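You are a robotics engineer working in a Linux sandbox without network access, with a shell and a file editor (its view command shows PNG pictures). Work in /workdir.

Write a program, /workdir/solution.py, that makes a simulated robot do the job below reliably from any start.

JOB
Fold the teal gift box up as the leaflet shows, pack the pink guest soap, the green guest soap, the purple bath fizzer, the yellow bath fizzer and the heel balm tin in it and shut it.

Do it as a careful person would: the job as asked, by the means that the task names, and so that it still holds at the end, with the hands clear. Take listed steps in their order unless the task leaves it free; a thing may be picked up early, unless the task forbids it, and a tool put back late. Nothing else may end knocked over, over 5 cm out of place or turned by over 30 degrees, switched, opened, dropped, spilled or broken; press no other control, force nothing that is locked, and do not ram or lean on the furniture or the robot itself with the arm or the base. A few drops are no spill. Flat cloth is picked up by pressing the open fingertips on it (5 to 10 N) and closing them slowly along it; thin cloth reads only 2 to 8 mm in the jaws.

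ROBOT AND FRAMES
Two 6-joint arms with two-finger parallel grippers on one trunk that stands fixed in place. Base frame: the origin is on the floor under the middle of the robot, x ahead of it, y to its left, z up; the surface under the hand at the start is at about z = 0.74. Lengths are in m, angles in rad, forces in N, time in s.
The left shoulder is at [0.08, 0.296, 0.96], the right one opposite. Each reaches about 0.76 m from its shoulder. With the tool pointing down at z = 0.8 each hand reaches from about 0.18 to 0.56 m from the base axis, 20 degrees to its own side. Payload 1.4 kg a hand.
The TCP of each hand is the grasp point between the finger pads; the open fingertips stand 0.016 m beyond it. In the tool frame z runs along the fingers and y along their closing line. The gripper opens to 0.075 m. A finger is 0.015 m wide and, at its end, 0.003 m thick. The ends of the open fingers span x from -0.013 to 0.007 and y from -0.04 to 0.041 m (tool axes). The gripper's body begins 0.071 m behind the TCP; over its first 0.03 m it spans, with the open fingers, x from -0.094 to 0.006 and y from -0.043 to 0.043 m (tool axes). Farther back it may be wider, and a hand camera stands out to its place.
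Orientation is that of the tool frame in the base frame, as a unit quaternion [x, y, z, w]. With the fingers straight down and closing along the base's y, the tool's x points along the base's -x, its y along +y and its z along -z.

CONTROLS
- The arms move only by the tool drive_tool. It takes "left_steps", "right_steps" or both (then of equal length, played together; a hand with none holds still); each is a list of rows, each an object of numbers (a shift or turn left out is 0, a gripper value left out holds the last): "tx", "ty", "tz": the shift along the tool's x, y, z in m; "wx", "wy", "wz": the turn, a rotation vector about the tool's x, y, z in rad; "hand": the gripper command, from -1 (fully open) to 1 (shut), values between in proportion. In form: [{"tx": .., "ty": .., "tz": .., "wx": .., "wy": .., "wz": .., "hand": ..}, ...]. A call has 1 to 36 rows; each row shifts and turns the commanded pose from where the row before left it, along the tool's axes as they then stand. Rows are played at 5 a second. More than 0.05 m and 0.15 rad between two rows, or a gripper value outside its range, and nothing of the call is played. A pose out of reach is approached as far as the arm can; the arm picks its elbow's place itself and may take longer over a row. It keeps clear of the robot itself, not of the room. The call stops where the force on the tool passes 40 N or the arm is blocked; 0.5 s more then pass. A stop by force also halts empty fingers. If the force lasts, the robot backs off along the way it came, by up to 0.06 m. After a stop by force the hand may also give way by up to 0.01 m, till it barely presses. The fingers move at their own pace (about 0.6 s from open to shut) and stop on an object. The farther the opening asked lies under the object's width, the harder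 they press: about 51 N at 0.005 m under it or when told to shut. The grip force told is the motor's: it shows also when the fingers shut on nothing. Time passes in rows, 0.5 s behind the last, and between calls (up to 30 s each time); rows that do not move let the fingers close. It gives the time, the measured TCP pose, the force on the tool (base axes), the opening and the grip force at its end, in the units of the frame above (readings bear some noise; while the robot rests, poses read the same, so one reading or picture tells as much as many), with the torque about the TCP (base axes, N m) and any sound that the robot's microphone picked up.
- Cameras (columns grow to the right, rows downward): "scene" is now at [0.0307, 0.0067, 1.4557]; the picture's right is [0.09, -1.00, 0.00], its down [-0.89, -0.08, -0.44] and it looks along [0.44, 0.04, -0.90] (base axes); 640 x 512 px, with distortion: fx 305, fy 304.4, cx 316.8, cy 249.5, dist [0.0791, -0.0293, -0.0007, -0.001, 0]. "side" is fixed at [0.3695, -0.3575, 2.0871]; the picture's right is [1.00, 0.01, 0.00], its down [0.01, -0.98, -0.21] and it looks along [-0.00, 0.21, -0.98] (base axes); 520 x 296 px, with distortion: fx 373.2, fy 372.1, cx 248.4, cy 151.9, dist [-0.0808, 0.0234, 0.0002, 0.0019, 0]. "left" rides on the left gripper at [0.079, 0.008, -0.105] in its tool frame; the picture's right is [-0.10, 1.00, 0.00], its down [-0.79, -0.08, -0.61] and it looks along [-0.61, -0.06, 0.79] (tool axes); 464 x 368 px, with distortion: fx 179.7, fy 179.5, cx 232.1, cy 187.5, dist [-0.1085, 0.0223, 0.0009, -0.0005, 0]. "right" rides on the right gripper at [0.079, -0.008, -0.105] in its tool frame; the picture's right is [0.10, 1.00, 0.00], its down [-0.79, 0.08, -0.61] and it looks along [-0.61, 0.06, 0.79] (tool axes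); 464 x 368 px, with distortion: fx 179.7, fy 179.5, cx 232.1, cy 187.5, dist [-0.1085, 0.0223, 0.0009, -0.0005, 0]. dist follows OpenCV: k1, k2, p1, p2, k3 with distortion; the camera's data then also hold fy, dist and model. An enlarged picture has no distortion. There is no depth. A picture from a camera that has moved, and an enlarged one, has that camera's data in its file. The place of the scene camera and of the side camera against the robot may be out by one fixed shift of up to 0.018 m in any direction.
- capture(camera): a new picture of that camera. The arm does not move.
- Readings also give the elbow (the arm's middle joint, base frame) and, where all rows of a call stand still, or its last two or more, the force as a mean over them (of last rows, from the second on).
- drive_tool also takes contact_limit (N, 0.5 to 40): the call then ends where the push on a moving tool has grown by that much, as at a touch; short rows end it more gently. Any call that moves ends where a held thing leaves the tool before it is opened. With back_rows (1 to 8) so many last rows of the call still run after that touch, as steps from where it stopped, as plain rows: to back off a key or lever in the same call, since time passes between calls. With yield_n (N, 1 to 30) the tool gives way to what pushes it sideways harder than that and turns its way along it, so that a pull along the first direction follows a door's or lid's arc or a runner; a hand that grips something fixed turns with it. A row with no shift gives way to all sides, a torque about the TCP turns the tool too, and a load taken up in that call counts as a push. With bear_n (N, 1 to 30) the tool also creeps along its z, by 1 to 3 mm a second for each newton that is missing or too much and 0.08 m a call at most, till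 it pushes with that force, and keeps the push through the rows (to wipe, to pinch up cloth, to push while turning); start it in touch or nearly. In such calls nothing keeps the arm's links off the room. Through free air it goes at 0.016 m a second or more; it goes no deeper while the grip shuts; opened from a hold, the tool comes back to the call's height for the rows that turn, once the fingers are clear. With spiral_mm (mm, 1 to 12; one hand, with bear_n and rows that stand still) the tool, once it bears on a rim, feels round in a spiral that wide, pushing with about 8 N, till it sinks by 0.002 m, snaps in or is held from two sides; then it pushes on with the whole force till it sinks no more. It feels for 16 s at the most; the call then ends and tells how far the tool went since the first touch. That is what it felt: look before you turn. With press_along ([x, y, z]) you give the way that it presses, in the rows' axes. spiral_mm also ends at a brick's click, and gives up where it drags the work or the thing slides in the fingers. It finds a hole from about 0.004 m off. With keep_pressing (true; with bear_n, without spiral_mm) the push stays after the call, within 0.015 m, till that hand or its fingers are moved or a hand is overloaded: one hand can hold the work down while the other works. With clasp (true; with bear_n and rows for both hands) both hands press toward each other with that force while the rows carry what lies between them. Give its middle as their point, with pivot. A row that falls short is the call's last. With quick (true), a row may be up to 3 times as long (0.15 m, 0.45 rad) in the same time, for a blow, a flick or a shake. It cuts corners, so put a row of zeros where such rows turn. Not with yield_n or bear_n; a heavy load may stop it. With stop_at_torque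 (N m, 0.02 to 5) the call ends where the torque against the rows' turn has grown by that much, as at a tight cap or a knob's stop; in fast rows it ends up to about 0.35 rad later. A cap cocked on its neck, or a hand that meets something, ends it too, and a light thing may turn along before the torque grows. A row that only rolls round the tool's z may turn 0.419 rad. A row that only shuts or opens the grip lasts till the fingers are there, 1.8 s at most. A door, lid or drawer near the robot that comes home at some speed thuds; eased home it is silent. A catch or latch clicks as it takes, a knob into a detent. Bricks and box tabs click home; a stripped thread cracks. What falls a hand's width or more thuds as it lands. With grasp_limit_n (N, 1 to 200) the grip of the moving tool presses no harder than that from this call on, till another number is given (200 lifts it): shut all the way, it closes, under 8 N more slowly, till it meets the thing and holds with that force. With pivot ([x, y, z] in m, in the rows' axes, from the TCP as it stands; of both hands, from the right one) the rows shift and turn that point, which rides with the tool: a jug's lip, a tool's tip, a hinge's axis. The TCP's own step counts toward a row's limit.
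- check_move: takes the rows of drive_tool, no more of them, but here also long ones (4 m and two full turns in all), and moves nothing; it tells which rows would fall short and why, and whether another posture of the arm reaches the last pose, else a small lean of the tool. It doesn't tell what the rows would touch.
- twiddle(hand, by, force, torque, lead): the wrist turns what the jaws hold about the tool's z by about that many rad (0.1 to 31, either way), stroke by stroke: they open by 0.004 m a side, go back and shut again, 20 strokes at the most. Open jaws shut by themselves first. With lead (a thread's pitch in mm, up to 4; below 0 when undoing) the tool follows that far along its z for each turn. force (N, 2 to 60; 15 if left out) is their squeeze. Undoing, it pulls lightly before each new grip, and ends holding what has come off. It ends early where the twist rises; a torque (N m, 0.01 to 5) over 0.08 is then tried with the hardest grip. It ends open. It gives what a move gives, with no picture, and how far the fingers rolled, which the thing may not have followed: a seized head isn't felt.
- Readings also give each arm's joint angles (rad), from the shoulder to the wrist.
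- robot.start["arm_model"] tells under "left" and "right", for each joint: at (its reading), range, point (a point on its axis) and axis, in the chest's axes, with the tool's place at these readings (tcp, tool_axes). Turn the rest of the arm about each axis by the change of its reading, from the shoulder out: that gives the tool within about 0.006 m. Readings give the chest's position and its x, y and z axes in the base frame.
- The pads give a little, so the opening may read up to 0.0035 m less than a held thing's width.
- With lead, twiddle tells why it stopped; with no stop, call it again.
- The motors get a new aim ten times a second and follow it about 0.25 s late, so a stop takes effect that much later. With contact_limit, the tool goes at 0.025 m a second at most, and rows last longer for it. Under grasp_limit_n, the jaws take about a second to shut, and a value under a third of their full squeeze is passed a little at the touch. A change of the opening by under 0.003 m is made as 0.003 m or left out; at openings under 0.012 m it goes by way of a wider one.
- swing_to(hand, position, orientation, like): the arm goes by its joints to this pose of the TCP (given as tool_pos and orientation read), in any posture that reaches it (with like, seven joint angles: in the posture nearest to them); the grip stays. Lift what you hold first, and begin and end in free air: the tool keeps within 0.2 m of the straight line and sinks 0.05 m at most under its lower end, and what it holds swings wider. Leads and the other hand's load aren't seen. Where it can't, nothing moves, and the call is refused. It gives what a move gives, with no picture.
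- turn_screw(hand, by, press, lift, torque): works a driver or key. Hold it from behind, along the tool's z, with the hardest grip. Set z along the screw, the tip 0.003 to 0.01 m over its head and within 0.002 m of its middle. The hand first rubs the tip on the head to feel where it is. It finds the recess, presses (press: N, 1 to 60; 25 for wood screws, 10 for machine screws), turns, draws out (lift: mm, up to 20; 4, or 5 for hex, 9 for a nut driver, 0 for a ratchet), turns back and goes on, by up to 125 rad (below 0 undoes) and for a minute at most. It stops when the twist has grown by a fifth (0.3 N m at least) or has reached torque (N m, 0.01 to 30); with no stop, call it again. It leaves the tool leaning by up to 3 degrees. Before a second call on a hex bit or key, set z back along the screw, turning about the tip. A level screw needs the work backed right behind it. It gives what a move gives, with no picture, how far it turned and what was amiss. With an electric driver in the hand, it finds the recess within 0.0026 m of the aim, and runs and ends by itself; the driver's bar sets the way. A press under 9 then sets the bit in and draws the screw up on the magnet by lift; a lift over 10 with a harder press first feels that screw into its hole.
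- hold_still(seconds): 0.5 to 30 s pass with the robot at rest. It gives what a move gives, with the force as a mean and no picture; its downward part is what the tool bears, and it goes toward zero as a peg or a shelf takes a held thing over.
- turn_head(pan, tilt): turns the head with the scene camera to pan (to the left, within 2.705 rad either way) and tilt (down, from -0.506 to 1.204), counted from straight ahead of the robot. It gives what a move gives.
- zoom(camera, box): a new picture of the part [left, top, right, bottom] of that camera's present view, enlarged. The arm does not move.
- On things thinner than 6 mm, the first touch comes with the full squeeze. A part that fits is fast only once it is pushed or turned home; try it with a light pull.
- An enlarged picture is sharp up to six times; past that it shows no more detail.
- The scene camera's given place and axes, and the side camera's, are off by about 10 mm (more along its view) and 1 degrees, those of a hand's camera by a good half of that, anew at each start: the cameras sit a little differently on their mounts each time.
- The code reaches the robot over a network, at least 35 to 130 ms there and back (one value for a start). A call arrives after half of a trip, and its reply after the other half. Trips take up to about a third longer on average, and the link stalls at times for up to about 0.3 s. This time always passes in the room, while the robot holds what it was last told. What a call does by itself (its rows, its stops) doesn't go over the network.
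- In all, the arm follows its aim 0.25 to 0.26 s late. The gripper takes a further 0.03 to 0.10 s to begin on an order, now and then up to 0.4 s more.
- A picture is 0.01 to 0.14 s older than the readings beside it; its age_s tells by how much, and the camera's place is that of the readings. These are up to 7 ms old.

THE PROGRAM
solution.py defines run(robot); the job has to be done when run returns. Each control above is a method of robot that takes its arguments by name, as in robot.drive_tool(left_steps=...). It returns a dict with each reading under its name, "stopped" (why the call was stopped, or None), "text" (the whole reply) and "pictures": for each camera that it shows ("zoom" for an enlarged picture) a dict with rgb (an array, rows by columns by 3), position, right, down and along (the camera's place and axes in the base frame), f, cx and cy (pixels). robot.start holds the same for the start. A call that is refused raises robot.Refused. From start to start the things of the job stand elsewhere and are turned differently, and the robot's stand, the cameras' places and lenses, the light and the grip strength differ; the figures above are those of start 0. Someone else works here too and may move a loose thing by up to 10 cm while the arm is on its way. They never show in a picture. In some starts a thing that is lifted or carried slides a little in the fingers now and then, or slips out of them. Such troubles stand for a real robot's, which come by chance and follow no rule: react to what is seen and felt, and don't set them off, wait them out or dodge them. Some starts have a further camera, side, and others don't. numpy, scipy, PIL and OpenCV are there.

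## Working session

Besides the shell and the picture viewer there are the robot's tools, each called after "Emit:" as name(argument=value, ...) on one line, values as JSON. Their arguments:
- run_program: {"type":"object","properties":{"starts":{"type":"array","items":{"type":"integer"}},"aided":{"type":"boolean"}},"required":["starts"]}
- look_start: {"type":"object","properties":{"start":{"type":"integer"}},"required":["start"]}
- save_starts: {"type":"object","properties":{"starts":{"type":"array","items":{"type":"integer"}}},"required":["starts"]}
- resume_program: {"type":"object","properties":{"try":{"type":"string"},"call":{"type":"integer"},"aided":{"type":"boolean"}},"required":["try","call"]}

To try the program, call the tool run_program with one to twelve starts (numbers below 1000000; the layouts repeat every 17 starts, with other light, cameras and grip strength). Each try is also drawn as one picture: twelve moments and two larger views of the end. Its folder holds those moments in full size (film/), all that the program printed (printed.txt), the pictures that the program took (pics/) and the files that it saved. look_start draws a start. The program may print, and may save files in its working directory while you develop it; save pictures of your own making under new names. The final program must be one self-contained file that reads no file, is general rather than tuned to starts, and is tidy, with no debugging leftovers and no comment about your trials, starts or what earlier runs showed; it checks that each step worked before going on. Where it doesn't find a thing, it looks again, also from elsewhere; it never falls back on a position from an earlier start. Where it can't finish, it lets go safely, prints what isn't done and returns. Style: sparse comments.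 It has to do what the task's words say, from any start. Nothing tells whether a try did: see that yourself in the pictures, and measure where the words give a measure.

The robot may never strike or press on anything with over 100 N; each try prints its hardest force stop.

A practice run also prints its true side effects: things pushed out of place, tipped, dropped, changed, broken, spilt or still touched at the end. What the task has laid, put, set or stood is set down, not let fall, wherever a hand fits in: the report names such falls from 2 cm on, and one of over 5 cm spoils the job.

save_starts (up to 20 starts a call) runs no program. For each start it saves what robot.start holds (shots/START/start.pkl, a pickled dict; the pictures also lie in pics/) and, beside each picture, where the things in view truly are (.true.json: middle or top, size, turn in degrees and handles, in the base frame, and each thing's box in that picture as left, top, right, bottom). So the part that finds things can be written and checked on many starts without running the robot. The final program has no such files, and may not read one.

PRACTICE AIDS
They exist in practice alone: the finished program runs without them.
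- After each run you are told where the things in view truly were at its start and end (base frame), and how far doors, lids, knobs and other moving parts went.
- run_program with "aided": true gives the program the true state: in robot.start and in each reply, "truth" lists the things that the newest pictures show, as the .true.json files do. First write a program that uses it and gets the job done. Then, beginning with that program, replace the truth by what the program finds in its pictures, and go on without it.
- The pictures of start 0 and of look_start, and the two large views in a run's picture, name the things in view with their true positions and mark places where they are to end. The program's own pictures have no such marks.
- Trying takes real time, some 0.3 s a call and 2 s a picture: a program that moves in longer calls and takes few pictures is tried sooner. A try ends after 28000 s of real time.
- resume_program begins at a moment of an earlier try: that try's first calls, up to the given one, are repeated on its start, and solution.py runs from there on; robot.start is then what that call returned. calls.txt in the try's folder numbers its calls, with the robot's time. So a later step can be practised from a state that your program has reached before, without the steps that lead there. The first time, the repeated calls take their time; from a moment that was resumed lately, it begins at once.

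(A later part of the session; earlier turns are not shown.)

```bash
cd /workdir; ls; ls runs | tail -20; wc -l src/*.py
```

```text
__pycache__
a_.py
build.sh
coll.py
ct.py
dev
dry.py
dry2.py
e_.py
ed.py
ex.sh
fr.py
hist.py
lg.py
mk.sh
mkset.py
mont.py
mp.py
mv.py
ov.py
pics
ro.py
rp.py
runs
sf.py
shots
sig.py
sm.py
sol_106.py
sol_109.py
sol_113.py
sol_dev.py
sol_new.py
solution.py
sp.sh
src
src_093
src_100
src_106
src_109
src_113
st.py
start0
t1.py
t10.py
t11.py
t12.py
t2.py
t20.py
t21.py
t22.py
t23.py
t24.py
t25.py
t26.py
t27.py
t28.py
t3.py
t4.py
t5.py
t6.py
t7.py
t8.py
t9.py
tg.py
tl.py
tl2.py
top.py
tr.py
ts.py
ts2.py
ts3.py
tv.sh
119_start311
119_start325
119_start326
119_start329
119_start330
119_start333
119_start335
119_start336
119_start339
119_start341
120_start325
121_start333
122_start1010
122_start1013
122_start1033
122_start1049
122_start326
122_start339
122_start341
122_start349
  118 src/10_geometry.py
  151 src/20_arm.py
   78 src/30_view.py
  204 src/40_box.py
  183 src/50_things.py
  185 src/60_rig.py
  175 src/70_bench.py
  153 src/75_crease.py
  369 src/80_folder.py
  178 src/85_packer.py
   48 src/90_run.py
 1842 total
```

```bash
cd /workdir; cat src/80_folder.py
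```

```text
def yz(angle):
    return np.array([0, cos(angle), sin(angle)])


def on_front(front, radius):
    """The point of the front wall where the left hand works, so far from its foot."""
    return np.array([-10, 81.6, 1.5]) + radius * yz(front)


def on_lid(back, lid, x, radius, above):
    """A point so far from the lid's hinge and so far off its inner face."""
    way = 180 - back - lid
    return np.array([x, -81.6, 1.5]) + 50.9 * yz(180 - back) + radius * yz(way) + above * yz(way - 90)


def on_flap(back, lid, flap, x, radius, outside=0):
    return on_lid(back, lid, x, 153 + radius * cos(flap) + outside * sin(flap),
                  radius * sin(flap) - outside * cos(flap))


def across_front(lean, pitch):
    """A hand that closes across the front wall, its fingers leaning toward the back wall and away from the robot."""
    return about(EX, -lean) @ tool(0, pitch)


def squeeze(y, lean=0, press=0, jaws=0):
    """The left hand low down on both the front wall and the inner one."""
    return At((-10, y, 17), across_front(lean, 28), jaws, -press * EZ)


FRONT_RANGES = ('front', 0, 95), ('inner', -50, 110)
ON_BASE = At((0, -45, 4), across_front(-25, 15), 0)


class Folder(Creaser):
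    """The leaflet's steps."""

    def fold_sides(self):
        ahead = self.box.moved(*NEAR_SIDE.hinge).at[0] - self.origin[0]
        self.fold_up(NEAR_SIDE._replace(back=np.interp(ahead, (340, 400), (-12, -30))) if ahead > 305 else FAR_SIDE, 62)
        if self.angles['near side'] < 82:
            self.carry(self.before_robot(405, -200, 0))
            self.fold_up(NEAR_SIDE, 76, 82)
        self.carry(self.before_robot(385, -200, -7))
        self.fold_up(FAR_SIDE, 76, 82)

    def fold_ears(self):
        # Once the ears stand, the hand no longer gets at the inner wall's crease.
        self.fold_up(INNER, 12)
        for place, sy in (('front', 1), ('back', -1)):
            for side in (FAR_SIDE, NEAR_SIDE):
                ear = side.name.replace('side', place + ' ear')
                self.persist(f'the {ear} does not stay in', lambda: self.angles[ear] >= 78,
                             lambda: self.turn_ear(side, ear, sy), (ear, -25, 110))

    def turn_ear(self, side, ear, sy):
        if sy > 0 and self.angles[ear] < 10:
            self.fold_up(side, 74)
        sx, start, lean = cos(side.bearing), self.angles[ear] - 3, 90 - self.angles[side.name]
        radius = 42 if sx > 0 else 32

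        def at(angle, jaws, press=0, height=35, lean=4):
            wall = about(EY, lean * sx)
            point = (91.5 * sx, 78.4 * sy, 1.5) + wall @ (-sx * radius * sin(angle), sy * radius * cos(angle), height)
            pitch = np.interp(height, (40, 85), (22, 8)) * (sx > 0)
            R = wall @ tool(camera=180 + sx * sy * (max(angle, 12) - 90)) @ about(EY, -pitch)
            return At(point, R, jaws, -press * EZ)

        self.approach('right', at(start, 44, height=85, lean=lean), 0)
        self.go(right=[at(start, 44, lean=lean)] + [at(start + 9, 0)] * 6 + [at(start + 15, 0)] * 2,
                swing=0.12, grip=45)
        if self.rig.opening('right') < 1:
            raise Snag('the ear is not in the jaws')
        self.go(right=[at(angle, 0, np.interp(angle, (12, 30), (2, 9))) for angle in np.linspace(start + 21, 152, 18)])
        self.rig.wait(4)
        self.go(right=[at(angle, 0, np.interp(angle, (85, 130), (0, 9))) for angle in np.linspace(152, 88, 9)]
                + [at(88, 30)] * 3 + [at(88, 30, height=85)])

    def hook(self):
        return self.angles['top'] + self.angles['inner']

    def hooked(self):
        """Whether the front wall is creased enough for a finger to get under it."""
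        return self.angles['front'] >= 9 and self.angles['top'] > 0 and self.hook() >= 50

    def raise_front(self):
        self.carry(self.before_robot(385, -200, -3))
        self.persist('the top of the front wall takes no crease', self.hooked, self.crease_top, *FRONT_RANGES)
        self.rig.clicks = 0

    def lock_front(self):
        self.persist('the tabs do not click into their slots',
                     lambda: self.rig.clicks >= 2 and self.angles['front'] >= 80,
                     lambda: self.roll_over() if self.hooked() else self.crease_top(), *FRONT_RANGES, tries=6)
        self.loose = {ear: (45, 110) for ear in ('far back ear', 'near back ear')}
        for locked in ('front', 'top', 'inner', 'far side', 'near side', 'far front ear', 'near front ear'):
            self.angles[locked] = 89.5
        self.look()

    def hold_base(self):
        if 'right' not in self.holding:
            self.approach('right', ON_BASE.shifted(80 * EZ), 0)
            self.go(right=[ON_BASE.shifted(10 * EZ)])
            self.holding.add('right')
            self.go(right=[ON_BASE, ON_BASE._replace(push=-24 * EZ)], pace=5)

    def crease_top(self):
        """Pulls the front wall up by the inner one, then bends it at the first of the two creases between them,
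        which is the stiffer and would not give by itself."""
        def pinch(front, way, jaws, pull=0, radius=26):
            R = across_front(90 - way, np.interp(way, (35, 60), (8, 25)))
            return At(on_front(front, 57.8) + radius * yz(way), R, jaws, pull * yz(front + 90))

        def deep(front, way, jaws, press=0, radius=-1):
            R = across_front(90 - way, np.interp(way, (45, 60, 105), (12, 20, 38)))
            return At(on_front(front, 50.8) + radius * yz(way), R, jaws, press * yz(front - 90))

        self.hold_base()
        front, way = self.angles['front'], self.angles['front'] + self.hook()
        if way < 35:
            way_in = [pinch(0, 40, 28)._replace(point=(-10, y, z) + 14 * yz(130))
                      for y, z in ((205, 60), (200, 12), (178, 7), (168, 10))] + [pinch(0, 40, 0)] * 6
        else:
            way_in = [pinch(front, way, 28, radius=85), pinch(front, way, 28)] + [pinch(front, way, 0)] * 6
        self.approach('left', way_in[0], 0)
        self.go(left=way_in[1:], grip=35)
        self.go(left=[pinch(5, 42, 0, 3), pinch(15, 48, 0, 4)] + [pinch(55, 66, 0, 4)] * 3 + [pinch(28, 50, 0)],
                pace=8, swing=0.12)
        self.go(left=[pinch(26, 48, 20)] * 3 + [deep(25, 48, 20, radius=15)] + [deep(25, 48, 20)] * 2
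                + [deep(25, 48, 0)] * 6, pace=10)
        self.go(left=[deep(20, 70, 0, 4), deep(14, 92, 0, 6)] + [deep(8, 112, 0, 8)] * 2, pace=5, swing=0.12)
        self.rig.wait(3)
        self.go(left=[deep(30, 114, 0, 2)] + [deep(60, 116, 0, -1)] * 2, pace=8)
        self.rig.wait(3)
        self.angles.update(front=18, top=49, inner=20)
        self.go(left=[deep(42, 100, 0)] + [deep(42, 100, 30)] * 3 + [deep(42, 100, 30, radius=75)], swing=0.12)

    def roll_over(self):
        """The outer finger raises the front wall, and the inner one rolls the inner wall down."""
        def under(front, radius, lean, jaws, push=(0, 0), gap=1.5):
            return At(on_front(front, radius) + gap * yz(front - 90) - jaws / 2 * yz(-lean),
                      across_front(lean, np.interp(lean, (30, 55), (25, 8))), jaws, (0, *push))

        self.hold_base()
        front = np.clip(self.angles['front'], 17, 70)
        self.approach('left', under(57, 138, 25, 75), 0)
        self.go(left=[under(front + 10, 98, 45, 75), under(front, 62, 52, 75, gap=10)])
        self.go(left=[under(front, 40, 52, 75, gap=min(front - 11, 10))], pace=10)
        gently = {'pace': 6, 'swing': 0.08, 'ease': True}
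        self.rig.servo(self.box, 'left', [under(55, 40, 50, 75, (-2, 1)), under(72, 40, 48, 75, (-4, 1)),
                                          under(85, 39, 45, 75, (-5, 0)), under(88, 38, 43, 52, (-3, 0))], **gently)
        self.angles.update(front=50, top=45, inner=65)
        # A front wall pushed past upright levers the ears in, and the inner wall jams on them; so the hand eases off.
        for ease in (0, 1, 2.5, 4):
            self.go(left=[under(90, 34, 38, 48, (ease, -2), 2.5)] * 2, **gently)
            self.go(left=[under(90, 31, 28, 46, (ease + 1, -6), 2.5)] * 2, **gently)
            if self.tip('left')[2] < 42 + 2 * ease:
                break
        else:
            raise Snag('the inner wall does not get past the ears')
        self.go(left=[under(90, 21, 15, 38, (-1, -5), 2.5)] + [under(90, 19, 2, 27, (0, -4), 3)] * 2,
                right=[ON_BASE._replace(push=-14 * EZ)], **gently)
        self.draw_home()
        self.seat_tabs()

    def draw_home(self):
        if self.tip('left')[2] > 20:
            self.go(left=[squeeze(71, 2, 7, 28)] * 8)
        way_home = [squeeze(y, lean) for y, lean in ((72, 1), (74, 5), (76, 8), (77, 7), (78, 3), (78, 0), (78, 0))]
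        self.go(left=[squeeze(70, -4, 1.5)] * 3 + way_home, pace=3, swing=0.12, grip=200)
        for lean in (-5, 4, -6, 0) * 3:
            if self.rig.opening('left') > 10:
                self.go(left=[squeeze(78, lean, 3).shifted(-EZ)] * 3, swing=0.12)
        if not 6 < self.rig.opening('left') < 12:
            raise Snag('the inner wall is not home')

    def seat_tabs(self):
        """The right hand presses on top of the wall while the left one eases its grip, till both tabs have clicked."""
        rig, at = self.rig, At((68, 76, 55), tool(145, 20, 110), 0)
        beside = at.backed(40).shifted(-150 * EY)
        way = [ON_BASE, ON_BASE.shifted(85 * EZ), beside._replace(turn=ON_BASE.turn), beside, at.backed(40)]
        self.go(left=[squeeze(78, 0, 3)] * 2, grip=15)
        self.go(right=way)
        rig.settle('right')
        for attempt in range(3):
            if attempt:
                self.draw_home()
            self.box = self.box.moved(0, self.tip('left')[1] - 78.5)
            self.go(right=[at.backed(10)])
            rig.settle('right')
            presses = [at._replace(push=-force * EZ) for force in (6, 15, 22)]
            rig.servo(self.box, 'right', [at.backed(4)] * 2 + presses, most=26, pace=4)
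            self.go(left=[squeeze(78, 0, 3)] * 4, grip=5)
            self.go(left=[squeeze(78, jaws=28)] * 5, grip=200)
            self.go(right=[at._replace(push=-28 * EZ)] * 5 + [at.backed(1), at.backed(15)])
            if rig.clicks >= 2:
                break
        else:
            self.go(right=way[::-1] + [ON_BASE._replace(push=-12 * EZ)], pace=15)
            raise Snag('the tabs are not in')
        self.angles.update(front=89, top=89, inner=90)
        self.go(right=[at.backed(40), beside])
        self.go(left=[squeeze(78, jaws=30).shifted(75 * EZ)])
        self.holding = set()
        rig.park('left')

    def fold_wing(self, wing):
        self.fold_up(wing, 70)
        self.persist(f'the {wing.name} does not stay up', lambda: self.angles[wing.name] >= 90,
                     lambda: self.flatten(wing._replace(camera=270 - wing.bearing)), (wing.name, 45, 120), tries=2)

    def fold_lid(self):
        self.fold_wing(FAR_WING)
        self.carry(self.before_robot(385, -170, 8))
        self.fold_wing(NEAR_WING)
        self.fold_up(FLAP, 48)
        self.fold_wing(NEAR_WING)
        self.carry(self.before_robot(*PACKING_PLACE))
        self.fold_wing(FAR_WING)

    def nudge_ear(self, sx):
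        at = At((45 * sx, -110, 35), tool(camera=220 if sx > 0 else 180), 0)
        self.approach('right', at, 55)
        self.go(right=[at.shifted(41 * EY)] * 3 + [at, at.backed(55)], pace=15)

    def raise_back(self):
        self.loose.update({'far wing': (80, 110), 'near wing': (80, 110), 'flap': (45, 95)})
        for ear, sx in (('far back ear', 1), ('near back ear', -1)):
            self.persist(None, lambda: self.angles[ear] >= 83, lambda: self.nudge_ear(sx), (ear, 45, 110), tries=2)
        ranges = ('back', 0, 90), ('lid', -15, 30)
        self.persist('the lid does not stay off the table', lambda: self.lid_height() > 45, self.lift_lid, *ranges)
        self.persist('the back wall does not stay up', lambda: self.lid_height() > 100, self.push_back_up, *ranges)
        self.release()

    def lid_height(self):
        return on_lid(self.angles['back'], self.angles['lid'], 0, 135, 0)[2]

    def hold_front(self):
        if 'left' not in self.holding:
            at = At((-30, 78, 32), across_front(-1, 35), 0)
            self.approach('left', at._replace(jaws=30).shifted(45 * EZ), 0, 110)
            self.holding.add('left')
            self.go(left=[at._replace(jaws=30)] + [at] * 6 + [at._replace(push=-8 * EZ)], pace=25, grip=45)

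    def lift_lid(self):
        """Lifts the lid by its flap, so that it stays high enough for a finger to get behind it."""
        def pinch(back, lid, flap, jaws, pull=0, radius=27):
            R = tool(90, 90 - back - lid - flap)
            return At(on_flap(back, lid, flap, -25, radius), R, jaws, pull * yz(90 - back - lid))

        self.hold_front()
        now = self.angles['back'], self.angles['lid'], self.angles['flap']
        self.approach('right', pinch(*now, 30, radius=60), 30)
        self.go(right=[pinch(*now, 30)] + [pinch(*now, 0)] * 6, grip=20)
        self.go(right=[pinch(20, 5, 60, 0, 1.5), pinch(40, 8, 55, 0, 1.5), pinch(62, 8, 45, 0, 1.5)], pace=12)
        self.rig.wait(3)
        self.angles.update(back=24)
        self.go(right=[pinch(45, 3, 55, 0), pinch(27, 0, 60, 0)] + [pinch(27, 0, 60, 30)] * 3
                + [pinch(27, 0, 60, 30, radius=80)], pace=12)

    @staticmethod
    def behind(back, lid, radius, push=0, gap=4, drag=0):
        """The shut right hand with its tip on the outside of the lid."""
        way = 180 - back - lid
        return At(on_lid(back, lid, 0, radius, -gap), tool(90, 38), 0, push * (yz(way - 90) - drag * yz(way)))

    def way_behind(self):
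        back, lid = self.angles['back'], self.angles['lid']
        near = self.behind(back, lid, 135, gap=35)
        return [At((-20, -315, 170), tool(90, 10), 0), At((-10, -320, max(near.point[2], 70)), tool(90, 30), 0), near]

    def get_behind(self):
        self.approach('right', self.way_behind()[0], 0)
        self.go(right=self.way_behind()[1:])

    def push_back_up(self):
        behind = self.behind
        self.hold_front()
        self.get_behind()
        self.go(right=[behind(self.angles['back'] + 12, 2, 132, 0.5, 12), behind(54, 4, 132, 1),
                       behind(70, 6, 132, 1.5), behind(88, 9, 130, 2), behind(90, 14, 130, 2.3)], pace=10)
        self.rig.wait(4)
        self.angles.update(back=38, lid=0)
        self.go(right=[behind(70, 3, 135), behind(45, 0, 138)] + self.way_behind()[::-1], pace=15)

    def shut_lid(self):
        pressed = False

        def attempt():
            nonlocal pressed
            tucked = self.lid_turn() >= 160
            if tucked:
                self.press_lid()
            else:
                self.tuck_flap()
            pressed = tucked

        self.persist('the lid does not stay shut', lambda: pressed and self.lid_turn() >= 177.5, attempt,
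                     ('back', 20, 92), ('lid', -10, 96), ('flap', 45, 95), tries=7)

    def lid_turn(self):
        return self.angles['back'] + self.angles['lid']

    def bring_lid_over(self):
        """The right hand pushes the lid over the box, which the left one keeps from sliding."""
        stop = At((-10, 85, 44), tool(-90, 60), 0)
        self.approach('left', stop.shifted(15 * EY), 45, 95)
        self.go(left=[stop])
        self.holding.add('left')
        self.get_behind()
        back, lid = self.angles['back'], self.angles['lid']
        for to_back, to_lid, radius, push in ((70, 3, 136, 1), (88, 6, 132, 1.8), (90, 20, 126, 2.3),
                                              (90, 35, 118, 2.3), (90, 55, 108, 2.3)):
            self.go(right=[self.behind(max(back, to_back), max(lid, to_lid), radius, push, drag=0.4)], pace=10)
        self.angles.update(back=88, lid=55)
        self.loose.update(back=(20, 95), lid=(-10, 100))
        if self.fit(self.rig.zoom(self.corners(), 35), ['lid']) and self.lid_turn() < 133:
            raise Snag('the lid has caught on something')
        self.go(left=[stop.shifted((0, 40, 11))])

    def tuck_flap(self):
        """The left hand bends the flap in and leads it down behind the inner wall; the right one backs the box."""
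        rig = self.rig

        def span(point, push=(0, 0), lean=23, jaws=49, finger=1):
            R = across_front(lean, 20)
            return At(point - finger * jaws / 2 * R[:, 1], R, jaws, (0, *push), finger * jaws / 2)

        def flap(lid, angle, gap=2.5):
            return on_flap(90, lid, angle, -10, 28, gap)

        def backing(y, z, push=0):
            return At((0, y, z), tool(90, 38), 0, push * EY)

        def feel_box():
            self.box = self.box.moved(0, self.tip('right')[1] + 84.5)

        self.bring_lid_over()
        self.go(left=[span(point, lean=40) for point in ((-10, 135, 135), flap(55, 60, 20), flap(55, 60, 10))])
        rig.settle('left')
        self.go(left=[span(flap(56, 70), (-0.7, -1.5), 40)] * 2, pace=5)
        self.go(right=[backing(-40, 120), backing(-105, 70), backing(-100, 42),
                       backing(-85, 42), backing(-85, 42, 0.5)], pace=15)
        self.go(left=[span(flap(60, 88), (-2, -1), 28)] * 2, right=[backing(-85, 42, 1.5)] * 2, pace=5, swing=0.12)
        feel_box()
        self.go(left=[span((-10, 66, 93), (-2.5, -1))], right=[backing(-85, 42, 2.5)] * 2, pace=5)
        feel_box()
        rig.servo(self.box, 'left', [span((-10, 66, z), (-2.5, -2)) for z in (86, 76, 66, 56)], pace=5)
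        self.angles.update(back=87, lid=92, flap=88)
        self.go(left=[span((-10, 72, 56), (-1, -2), 12, 53), span((-10, 76, 57), (0, -2), 0, 56)],
                pace=4, swing=0.05, ease=True)
        self.go(left=[span((-10, 20, 54), (0, -4), -3, 56, -1)] * 2, right=[backing(-87, 42)] * 2, swing=0.05)
        rig.wait(4)
        away = [span((-10, y, z), (0, 0), lean, 56, -1) for y, z, lean in ((22, 72, 0), (60, 120, 12), (220, 150, 12))]
        self.go(left=away, right=[backing(-100, 44), backing(-280, 100)], pace=15)
        self.holding = set()

    def press_lid(self):
        def at(height, press=0):
            return At((0, 45, height), tool(90, 15), 0, -press * EZ)

        self.approach('right', at(85), 25)
        self.rig.servo(self.box, 'right', [at(70, 1), at(62, 2), at(57, 2.5), at(57, 2.5)], most=6, pace=4)
        self.rig.wait(2)
        self.angles.update(back=87, lid=93, flap=88)
        self.go(right=[at(58), at(90)], pace=10)
        self.rig.park('right')
```

```bash
cd /workdir; cat src/10_geometry.py src/20_arm.py src/30_view.py
```

```text
"""Folds the teal gift box, packs the five bath treats in it and shuts it.

Arms and cameras are reckoned in metres and radians, the work in millimetres and degrees. The box's
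frame lies under the middle of its base, X away from the robot and Y toward the front wall."""
import re
from contextlib import suppress
from itertools import product
from typing import NamedTuple

import cv2
import numpy as np
from scipy.ndimage import map_coordinates
from scipy.optimize import least_squares
from scipy.spatial.transform import Rotation as Rot

HANDS = ('left', 'right')
TABLE = 0.74
TIP = np.array([0.001, 0.0, 0.016])
EX, EY, EZ = np.eye(3)


class Snag(Exception):
    """A move did not go through; the step may be tried again."""


class Stuck(Exception):
    """The job cannot go on."""


def unit(v):
    v = np.asarray(v, float)
    return v / np.linalg.norm(v)


def cos(degrees):
    return np.cos(np.radians(degrees))


def sin(degrees):
    return np.sin(np.radians(degrees))


def turn(vector):
    return cv2.Rodrigues(np.array(vector, float))[0]


def about(axis, degrees):
    return turn(unit(axis) * np.radians(degrees))


def rotvec(R):
    return Rot.from_matrix(R).as_rotvec()


def tool(toward=0, lean=0, camera=180):
    """A hand that points down with its camera on one bearing, then leans its fingers toward another."""
    return about([sin(toward), -cos(toward), 0], lean) @ about(EZ, camera) @ np.diag([1.0, -1.0, -1.0])


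class Frame:
    """A place and bearing on the table."""

    def __init__(self, x=0.0, y=0.0, yaw=0.0):
        self.at, self.yaw, self.R = np.array([x, y, 0.0]), yaw, about(EZ, yaw)

    def world(self, points):
        return (np.asarray(points, float) @ self.R.T + self.at) / 1000 + TABLE * EZ

    def local(self, points):
        return ((points - TABLE * EZ) * 1000 - self.at) @ self.R

    def moved(self, x, y, yaw=0.0):
        return Frame(*(self.at + self.R @ [x, y, 0])[:2], self.yaw + yaw)

    def apart(self, other):
        """How far the two differ at the worst, within 150 mm of their middles."""
        return np.linalg.norm(self.at - other.at) + 150 * abs(np.radians(self.yaw - other.yaw))


ROOM = Frame()


class Chain:
    """Kinematics of one arm."""

    def __init__(self, model, chest):
        keep = [i for i, a in enumerate(model['axis']) if np.linalg.norm(a) > 0.5]
        self.keep = keep
        self.at = np.array(model['at'])[keep]
        self.lo, self.hi = (np.array(model['range'])[keep] + (0.01, -0.01)).T
        self.lo[2] = max(self.lo[2], 0.5)  # The elbow keeps off full stretch.
        self.points = np.array(model['point'])[keep] + chest
        self.axes = np.array([unit(model['axis'][i]) for i in keep])
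        self.tcp = np.array(model['tcp']) + chest
        u, _, vt = np.linalg.svd(np.array(model['tool_axes']).T)
        self.R = u @ vt

    def forward(self, q):
        R, t = np.eye(3), np.zeros(3)
        points, axes = np.empty((6, 3)), np.empty((6, 3))
        for i in range(6):
            points[i], axes[i] = R @ self.points[i] + t, R @ self.axes[i]
            Q = cv2.Rodrigues(axes[i] * (q[i] - self.at[i]))[0]
            R, t = Q @ R, Q @ (t - points[i]) + points[i]
        return R @ self.tcp + t, R @ self.R, points, axes

    def inverse(self, p, R, q):
        q = np.array(q, float)
        for _ in range(40):
            pq, Rq, points, axes = self.forward(q)
            e = np.r_[p - pq, 0.2 * cv2.Rodrigues(R @ Rq.T)[0].ravel()]
            miss = np.linalg.norm(e)
            if miss < 1e-4:
                break
            J = np.vstack([np.cross(axes, pq - points).T, 0.2 * axes.T])
            dq = np.linalg.solve(J.T @ J + 1e-4 * np.eye(6), J.T @ e)
            q = np.clip(q + dq * min(1, 0.4 / np.abs(dq).max()), self.lo, self.hi)
        return q, miss


class Arm(Chain):
    """One arm, with a model of how far its hand truly is from where it is read.

    The error is linear in joint offsets, a shift and lean of the arm's foot, sag under its own
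    weight, link lengths, and the seat of the hand camera."""

    MASSES = np.array([1.47, 0.98, 0.47, 0.40, 0.65])
    STIFFNESS = np.array([80.0, 80.0, 80.0, 10.0, 10.0, 10.0])
    FLEX = np.array([0.0025, 0.0011, 0.0014, 0.005, 0.006, 0.003])
    BULGES = ((0.087, 0, -0.117), 0.048), ((-0.046, 0, -0.169), 0.08)
    TRUNK_CORNER = 0.148, 0.848
    OWN = 17
    strain = np.zeros(6)

    def __init__(self, name, start):
        super().__init__(start['arm_model'][name], np.array(start['chest position']))
        self.name = name
        self.shoulder = self.points[0].copy()
        self.forget()
        self.update(start)
        self.aim = self.read

    def forget(self):
        self.info = np.eye(self.OWN + 6)
        self.sum = np.zeros(self.OWN + 6)
        self.sum[11:15] = 1.0
        self.error = self.sum.copy()

    def update(self, reply):
        h = self.name
        self.read = (np.array(reply[h + '_tool_pos']), Rot.from_quat(reply[h + '_orientation']).as_matrix())
        self.q = np.array(reply[h + '_joint angles'])[self.keep]
        self.force = np.array(reply.get(h + '_mean force', reply[h + '_contact_force']))
        self.width = reply[h + '_grip_width']

    def basis(self, q):
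        p, R, P, A = self.forward(q)
        centres = np.array([(P[1] + P[2]) / 2, (P[2] + P[3]) / 2, P[4], P[5], p + R @ [-0.04, 0, -0.08]])
        weights = np.outer(self.MASSES, [0, 0, -9.81])
        load = [np.cross(centres[j - 1:] - P[j], weights[j - 1:]).sum(0) @ A[j] for j in range(1, 5)]
        J = np.vstack([np.cross(A, p - P).T, A.T])
        E = np.eye(3)
        return np.c_[0.03 * J,
                     np.vstack([E * [0.03, 0.03, 0.015], 0 * E]),
                     0.02 * np.vstack([np.cross(E, p - P[0]).T, E])[:, :2],
                     J[:, 1:5] * load * [0.0008, 0.001, 0.003, 0.003],
                     0.004 * np.vstack([np.c_[P[2] - P[1], P[3] - P[2]], np.zeros((3, 2))])]

    def offset(self, q):
        d = self.basis(q) @ self.error[:self.OWN]
        return d[:3], turn(d[3:])

    @property
    def pose(self):
        """Where the TCP truly is."""
        d, D = self.offset(self.q)
        (at, Q), (to, S) = self.forward(self.q)[:2], self.forward(self.q - self.strain)[:2]
        return self.read[0] + d + to - at, S @ Q.T @ D @ self.read[1]

    @property
    def tip(self):
        p, R = self.pose
        return p + R @ TIP

    def aim_for(self, p, R, q, push=None, point=TIP):
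        """The command that truly brings the TCP to this pose and makes the tip push with this force,
        the joint angles there and the shortfall."""
        for _ in range(2):
            d, D = self.offset(q)
            aim = p - d, D.T @ R
            q, miss = self.inverse(*aim, q)
        self.strain = np.zeros(6)
        if push is not None and np.any(push):
            at, Q, P, A = self.forward(q)
            torque = np.cross(A, at + Q @ point - P) @ push
            self.strain = torque * self.FLEX
            to, S = self.forward(q + torque / self.STIFFNESS + self.strain)[:2]
            aim = aim[0] + to - at, S @ Q.T @ aim[1]
        return aim, q, miss

    def aim_tip(self, point, R, q, push, finger):
        """The command for the fingertips, and its joint angles. At the wrist's limit, the fingers lean outward."""
        for lean in (*range(0, 32, 2), 0):
            S = about(np.cross(point - self.shoulder, EZ), lean) @ R
            aim, there, miss = self.aim_for(point - S @ TIP, S, q, push, TIP + finger / 1000 * EY)
            if miss < 0.001:
                break
        return aim, there

    def reaches(self, frame, at):
        """Whether the arm gets there with some reach to spare and with the hand off the trunk."""
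        R, strain = frame.R @ at.turn, self.strain
        p = frame.world(at.point) - R @ TIP
        (aim, S), q, _ = self.aim_for(p, R, self.at, frame.R @ at.push, TIP + at.finger / 1000 * EY)
        miss = self.aim_for(p + 0.011 * unit((p - self.shoulder) * (1, 1, 0)), R, q)[2]
        self.strain = strain
        return miss < 0.001 and all(np.linalg.norm(np.maximum((aim + S @ middle)[::2] - self.TRUNK_CORNER, 0)) > radius
                                    for middle, radius in self.BULGES)

    def compliance(self, point):
        p, R, P, A = self.forward(self.q)
        J = np.cross(A, p + R @ point - P).T
        return J * (1 / self.STIFFNESS + self.FLEX) @ J.T

    def step_to(self, pose):
        p, R = self.aim
        return np.r_[R.T @ (pose[0] - p), rotvec(R.T @ pose[1])]

    def row(self, step, jaws=None):
        """The row of drive_tool for this step, which from now on counts as made."""
        p, R = self.aim
        self.aim = p + R @ step[:3], R @ turn(step[3:])
        row = dict(zip(('tx', 'ty', 'tz', 'wx', 'wy', 'wz'), map(float, step)))
        return row if jaws is None else {**row, 'hand': float(np.clip(1 - jaws / 37.5, -1, 1))}

    def camera_basis(self, view):
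        p, R = self.read
        B = self.basis(self.q)
        B[:3] += np.cross(B[3:].T, view.given[0] - p).T
        return np.c_[B, np.block([[0.005 * R, 0 * R], [0 * R, 0.011 * R]])]

    def place_camera(self, view):
        view.shift(self.camera_basis(view) @ self.error)

    def learn(self, A, y, cov):
        """Takes in a measurement and gives what is left unexplained of it."""
        W = np.linalg.inv(cov)
        self.info += A.T @ W @ A
        self.sum += A.T @ W @ y
        self.error = np.linalg.solve(self.info, self.sum)
        return y - A @ self.error

    def learn_seat(self, view, pixels):
        """Takes in where the hand camera sees the tips of its own open fingers."""
        p, R = self.read
        corners = p + np.array([[0.0062, s * (self.width / 2 + 0.0013), 0.0157] for s in (-1, 1)]) @ R.T
        seat = self.camera_basis(view)
        seat[:, :self.OWN] = 0

        def seen(e):
            view.shift(seat @ e)
            return view.project(corners)[0].ravel()

        e = np.zeros(len(self.error))
        for _ in range(3):
            A = np.array([(seen(e + 0.01 * d) - seen(e)) / 0.01 for d in np.eye(len(e))]).T
            y = pixels.ravel() - seen(e) + A @ e
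            e = np.linalg.solve(A.T @ A + 0.2 * np.eye(len(e)), A.T @ y)
        self.learn(A, y, np.eye(4) * (view.f / 900) ** 2)


class View:
    """A picture and the camera that took it."""

    def __init__(self, picture, balance=1.0):
        self.rgb, self.white = np.float32(np.asarray(picture['rgb']) * balance), 255 * float(np.min(balance))
        self.f, self.cx, self.cy = picture['f'], picture['cx'], picture['cy']
        self.fy = picture.get('fy', self.f)
        self.dist = np.array(picture.get('dist', np.zeros(5)), float)
        u, _, vt = np.linalg.svd(np.c_[picture['right'], picture['down'], picture['along']])
        self.given = np.array(picture['position'], float), u @ vt
        self.shift(np.zeros(6))

    def shift(self, d):
        self.moved = np.array(d)
        self.p, self.R = self.given[0] + d[:3], turn(d[3:]) @ self.given[1]

    def project(self, P):
        d = (np.atleast_2d(P) - self.p) @ self.R
        z = np.maximum(d[:, 2], 1e-3)
        x, y = d[:, 0] / z, d[:, 1] / z
        r2 = x * x + y * y
        k1, k2, p1, p2, _ = self.dist
        k = 1 + k1 * r2 + k2 * r2 * r2
        u = self.cx + self.f * (x * k + 2 * p1 * x * y + p2 * (r2 + 2 * x * x))
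        v = self.cy + self.fy * (y * k + p1 * (r2 + 2 * y * y) + 2 * p2 * x * y)
        h, w = self.rgb.shape[:2]
        return np.c_[u, v], (d[:, 2] > 0.02) & (r2 < 4) & (u > 2) & (v > 2) & (u < w - 3) & (v < h - 3)


def blueness(rgb):
    """About 0.35 on teal, 0 on grey and -0.23 on wood."""
    return (rgb[..., 2] - rgb[..., 0]) / (rgb[..., 2] + rgb[..., 0] + 10)


def is_teal(rgb):
    return (blueness(rgb) > 0.16) & (rgb[..., 1] > 1.2 * rgb[..., 0])


def is_wood(rgb):
    red, green, blue = np.moveaxis(rgb, -1, 0)
    return (abs(blueness(rgb) + 0.26) < 0.16) & (abs(green - blue - 0.68 * (red - blue)) < 0.42 * (red - blue))


def opened(mask, size):
    return cv2.morphologyEx(np.uint8(mask), cv2.MORPH_OPEN, np.ones((size, size), np.uint8))


def grown(mask, size):
    return cv2.dilate(np.uint8(mask), np.ones((size, size), np.uint8))


def sample(image, uv):
    return map_coordinates(image, [uv[..., 1], uv[..., 0]], order=1, cval=0)


def fingertips(views):
    """Pixels of the two open fingertips, which alone are dark in all these enlarged hand pictures, or None."""
    light = np.max([cv2.GaussianBlur(view.rgb.max(2), (0, 0), 1.0) for view in views], axis=0)
    h, w = light.shape
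    dark = np.percentile(light, 8)
    rough = opened(light < dark + 0.35 * (np.median(light[:h // 4]) - dark), 5)
    tips = []
    for left in (0, w // 2):
        n, labels, stats, _ = cv2.connectedComponentsWithStats(rough[:, left:left + w // 2])
        if n < 2:
            return None
        rows, cols = np.nonzero(labels == 1 + stats[1:, cv2.CC_STAT_AREA].argmax())
        top = rows.min()
        if not 12 < top < h - 20:
            return None
        u = cols[rows < top + 3].mean() + left
        v = np.arange(top - 10, top + 8, 0.25)
        line = sample(light, np.c_[np.full(len(v), u), v])
        tips.append([u, v[np.argmax(line < (line[:12].mean() + line[-12:].mean()) / 2)]])
    across, down = abs(np.subtract(*tips)) / views[0].f
    return np.array(tips) if 0.47 < across < 0.65 and 0.025 < down < 0.07 else None
```

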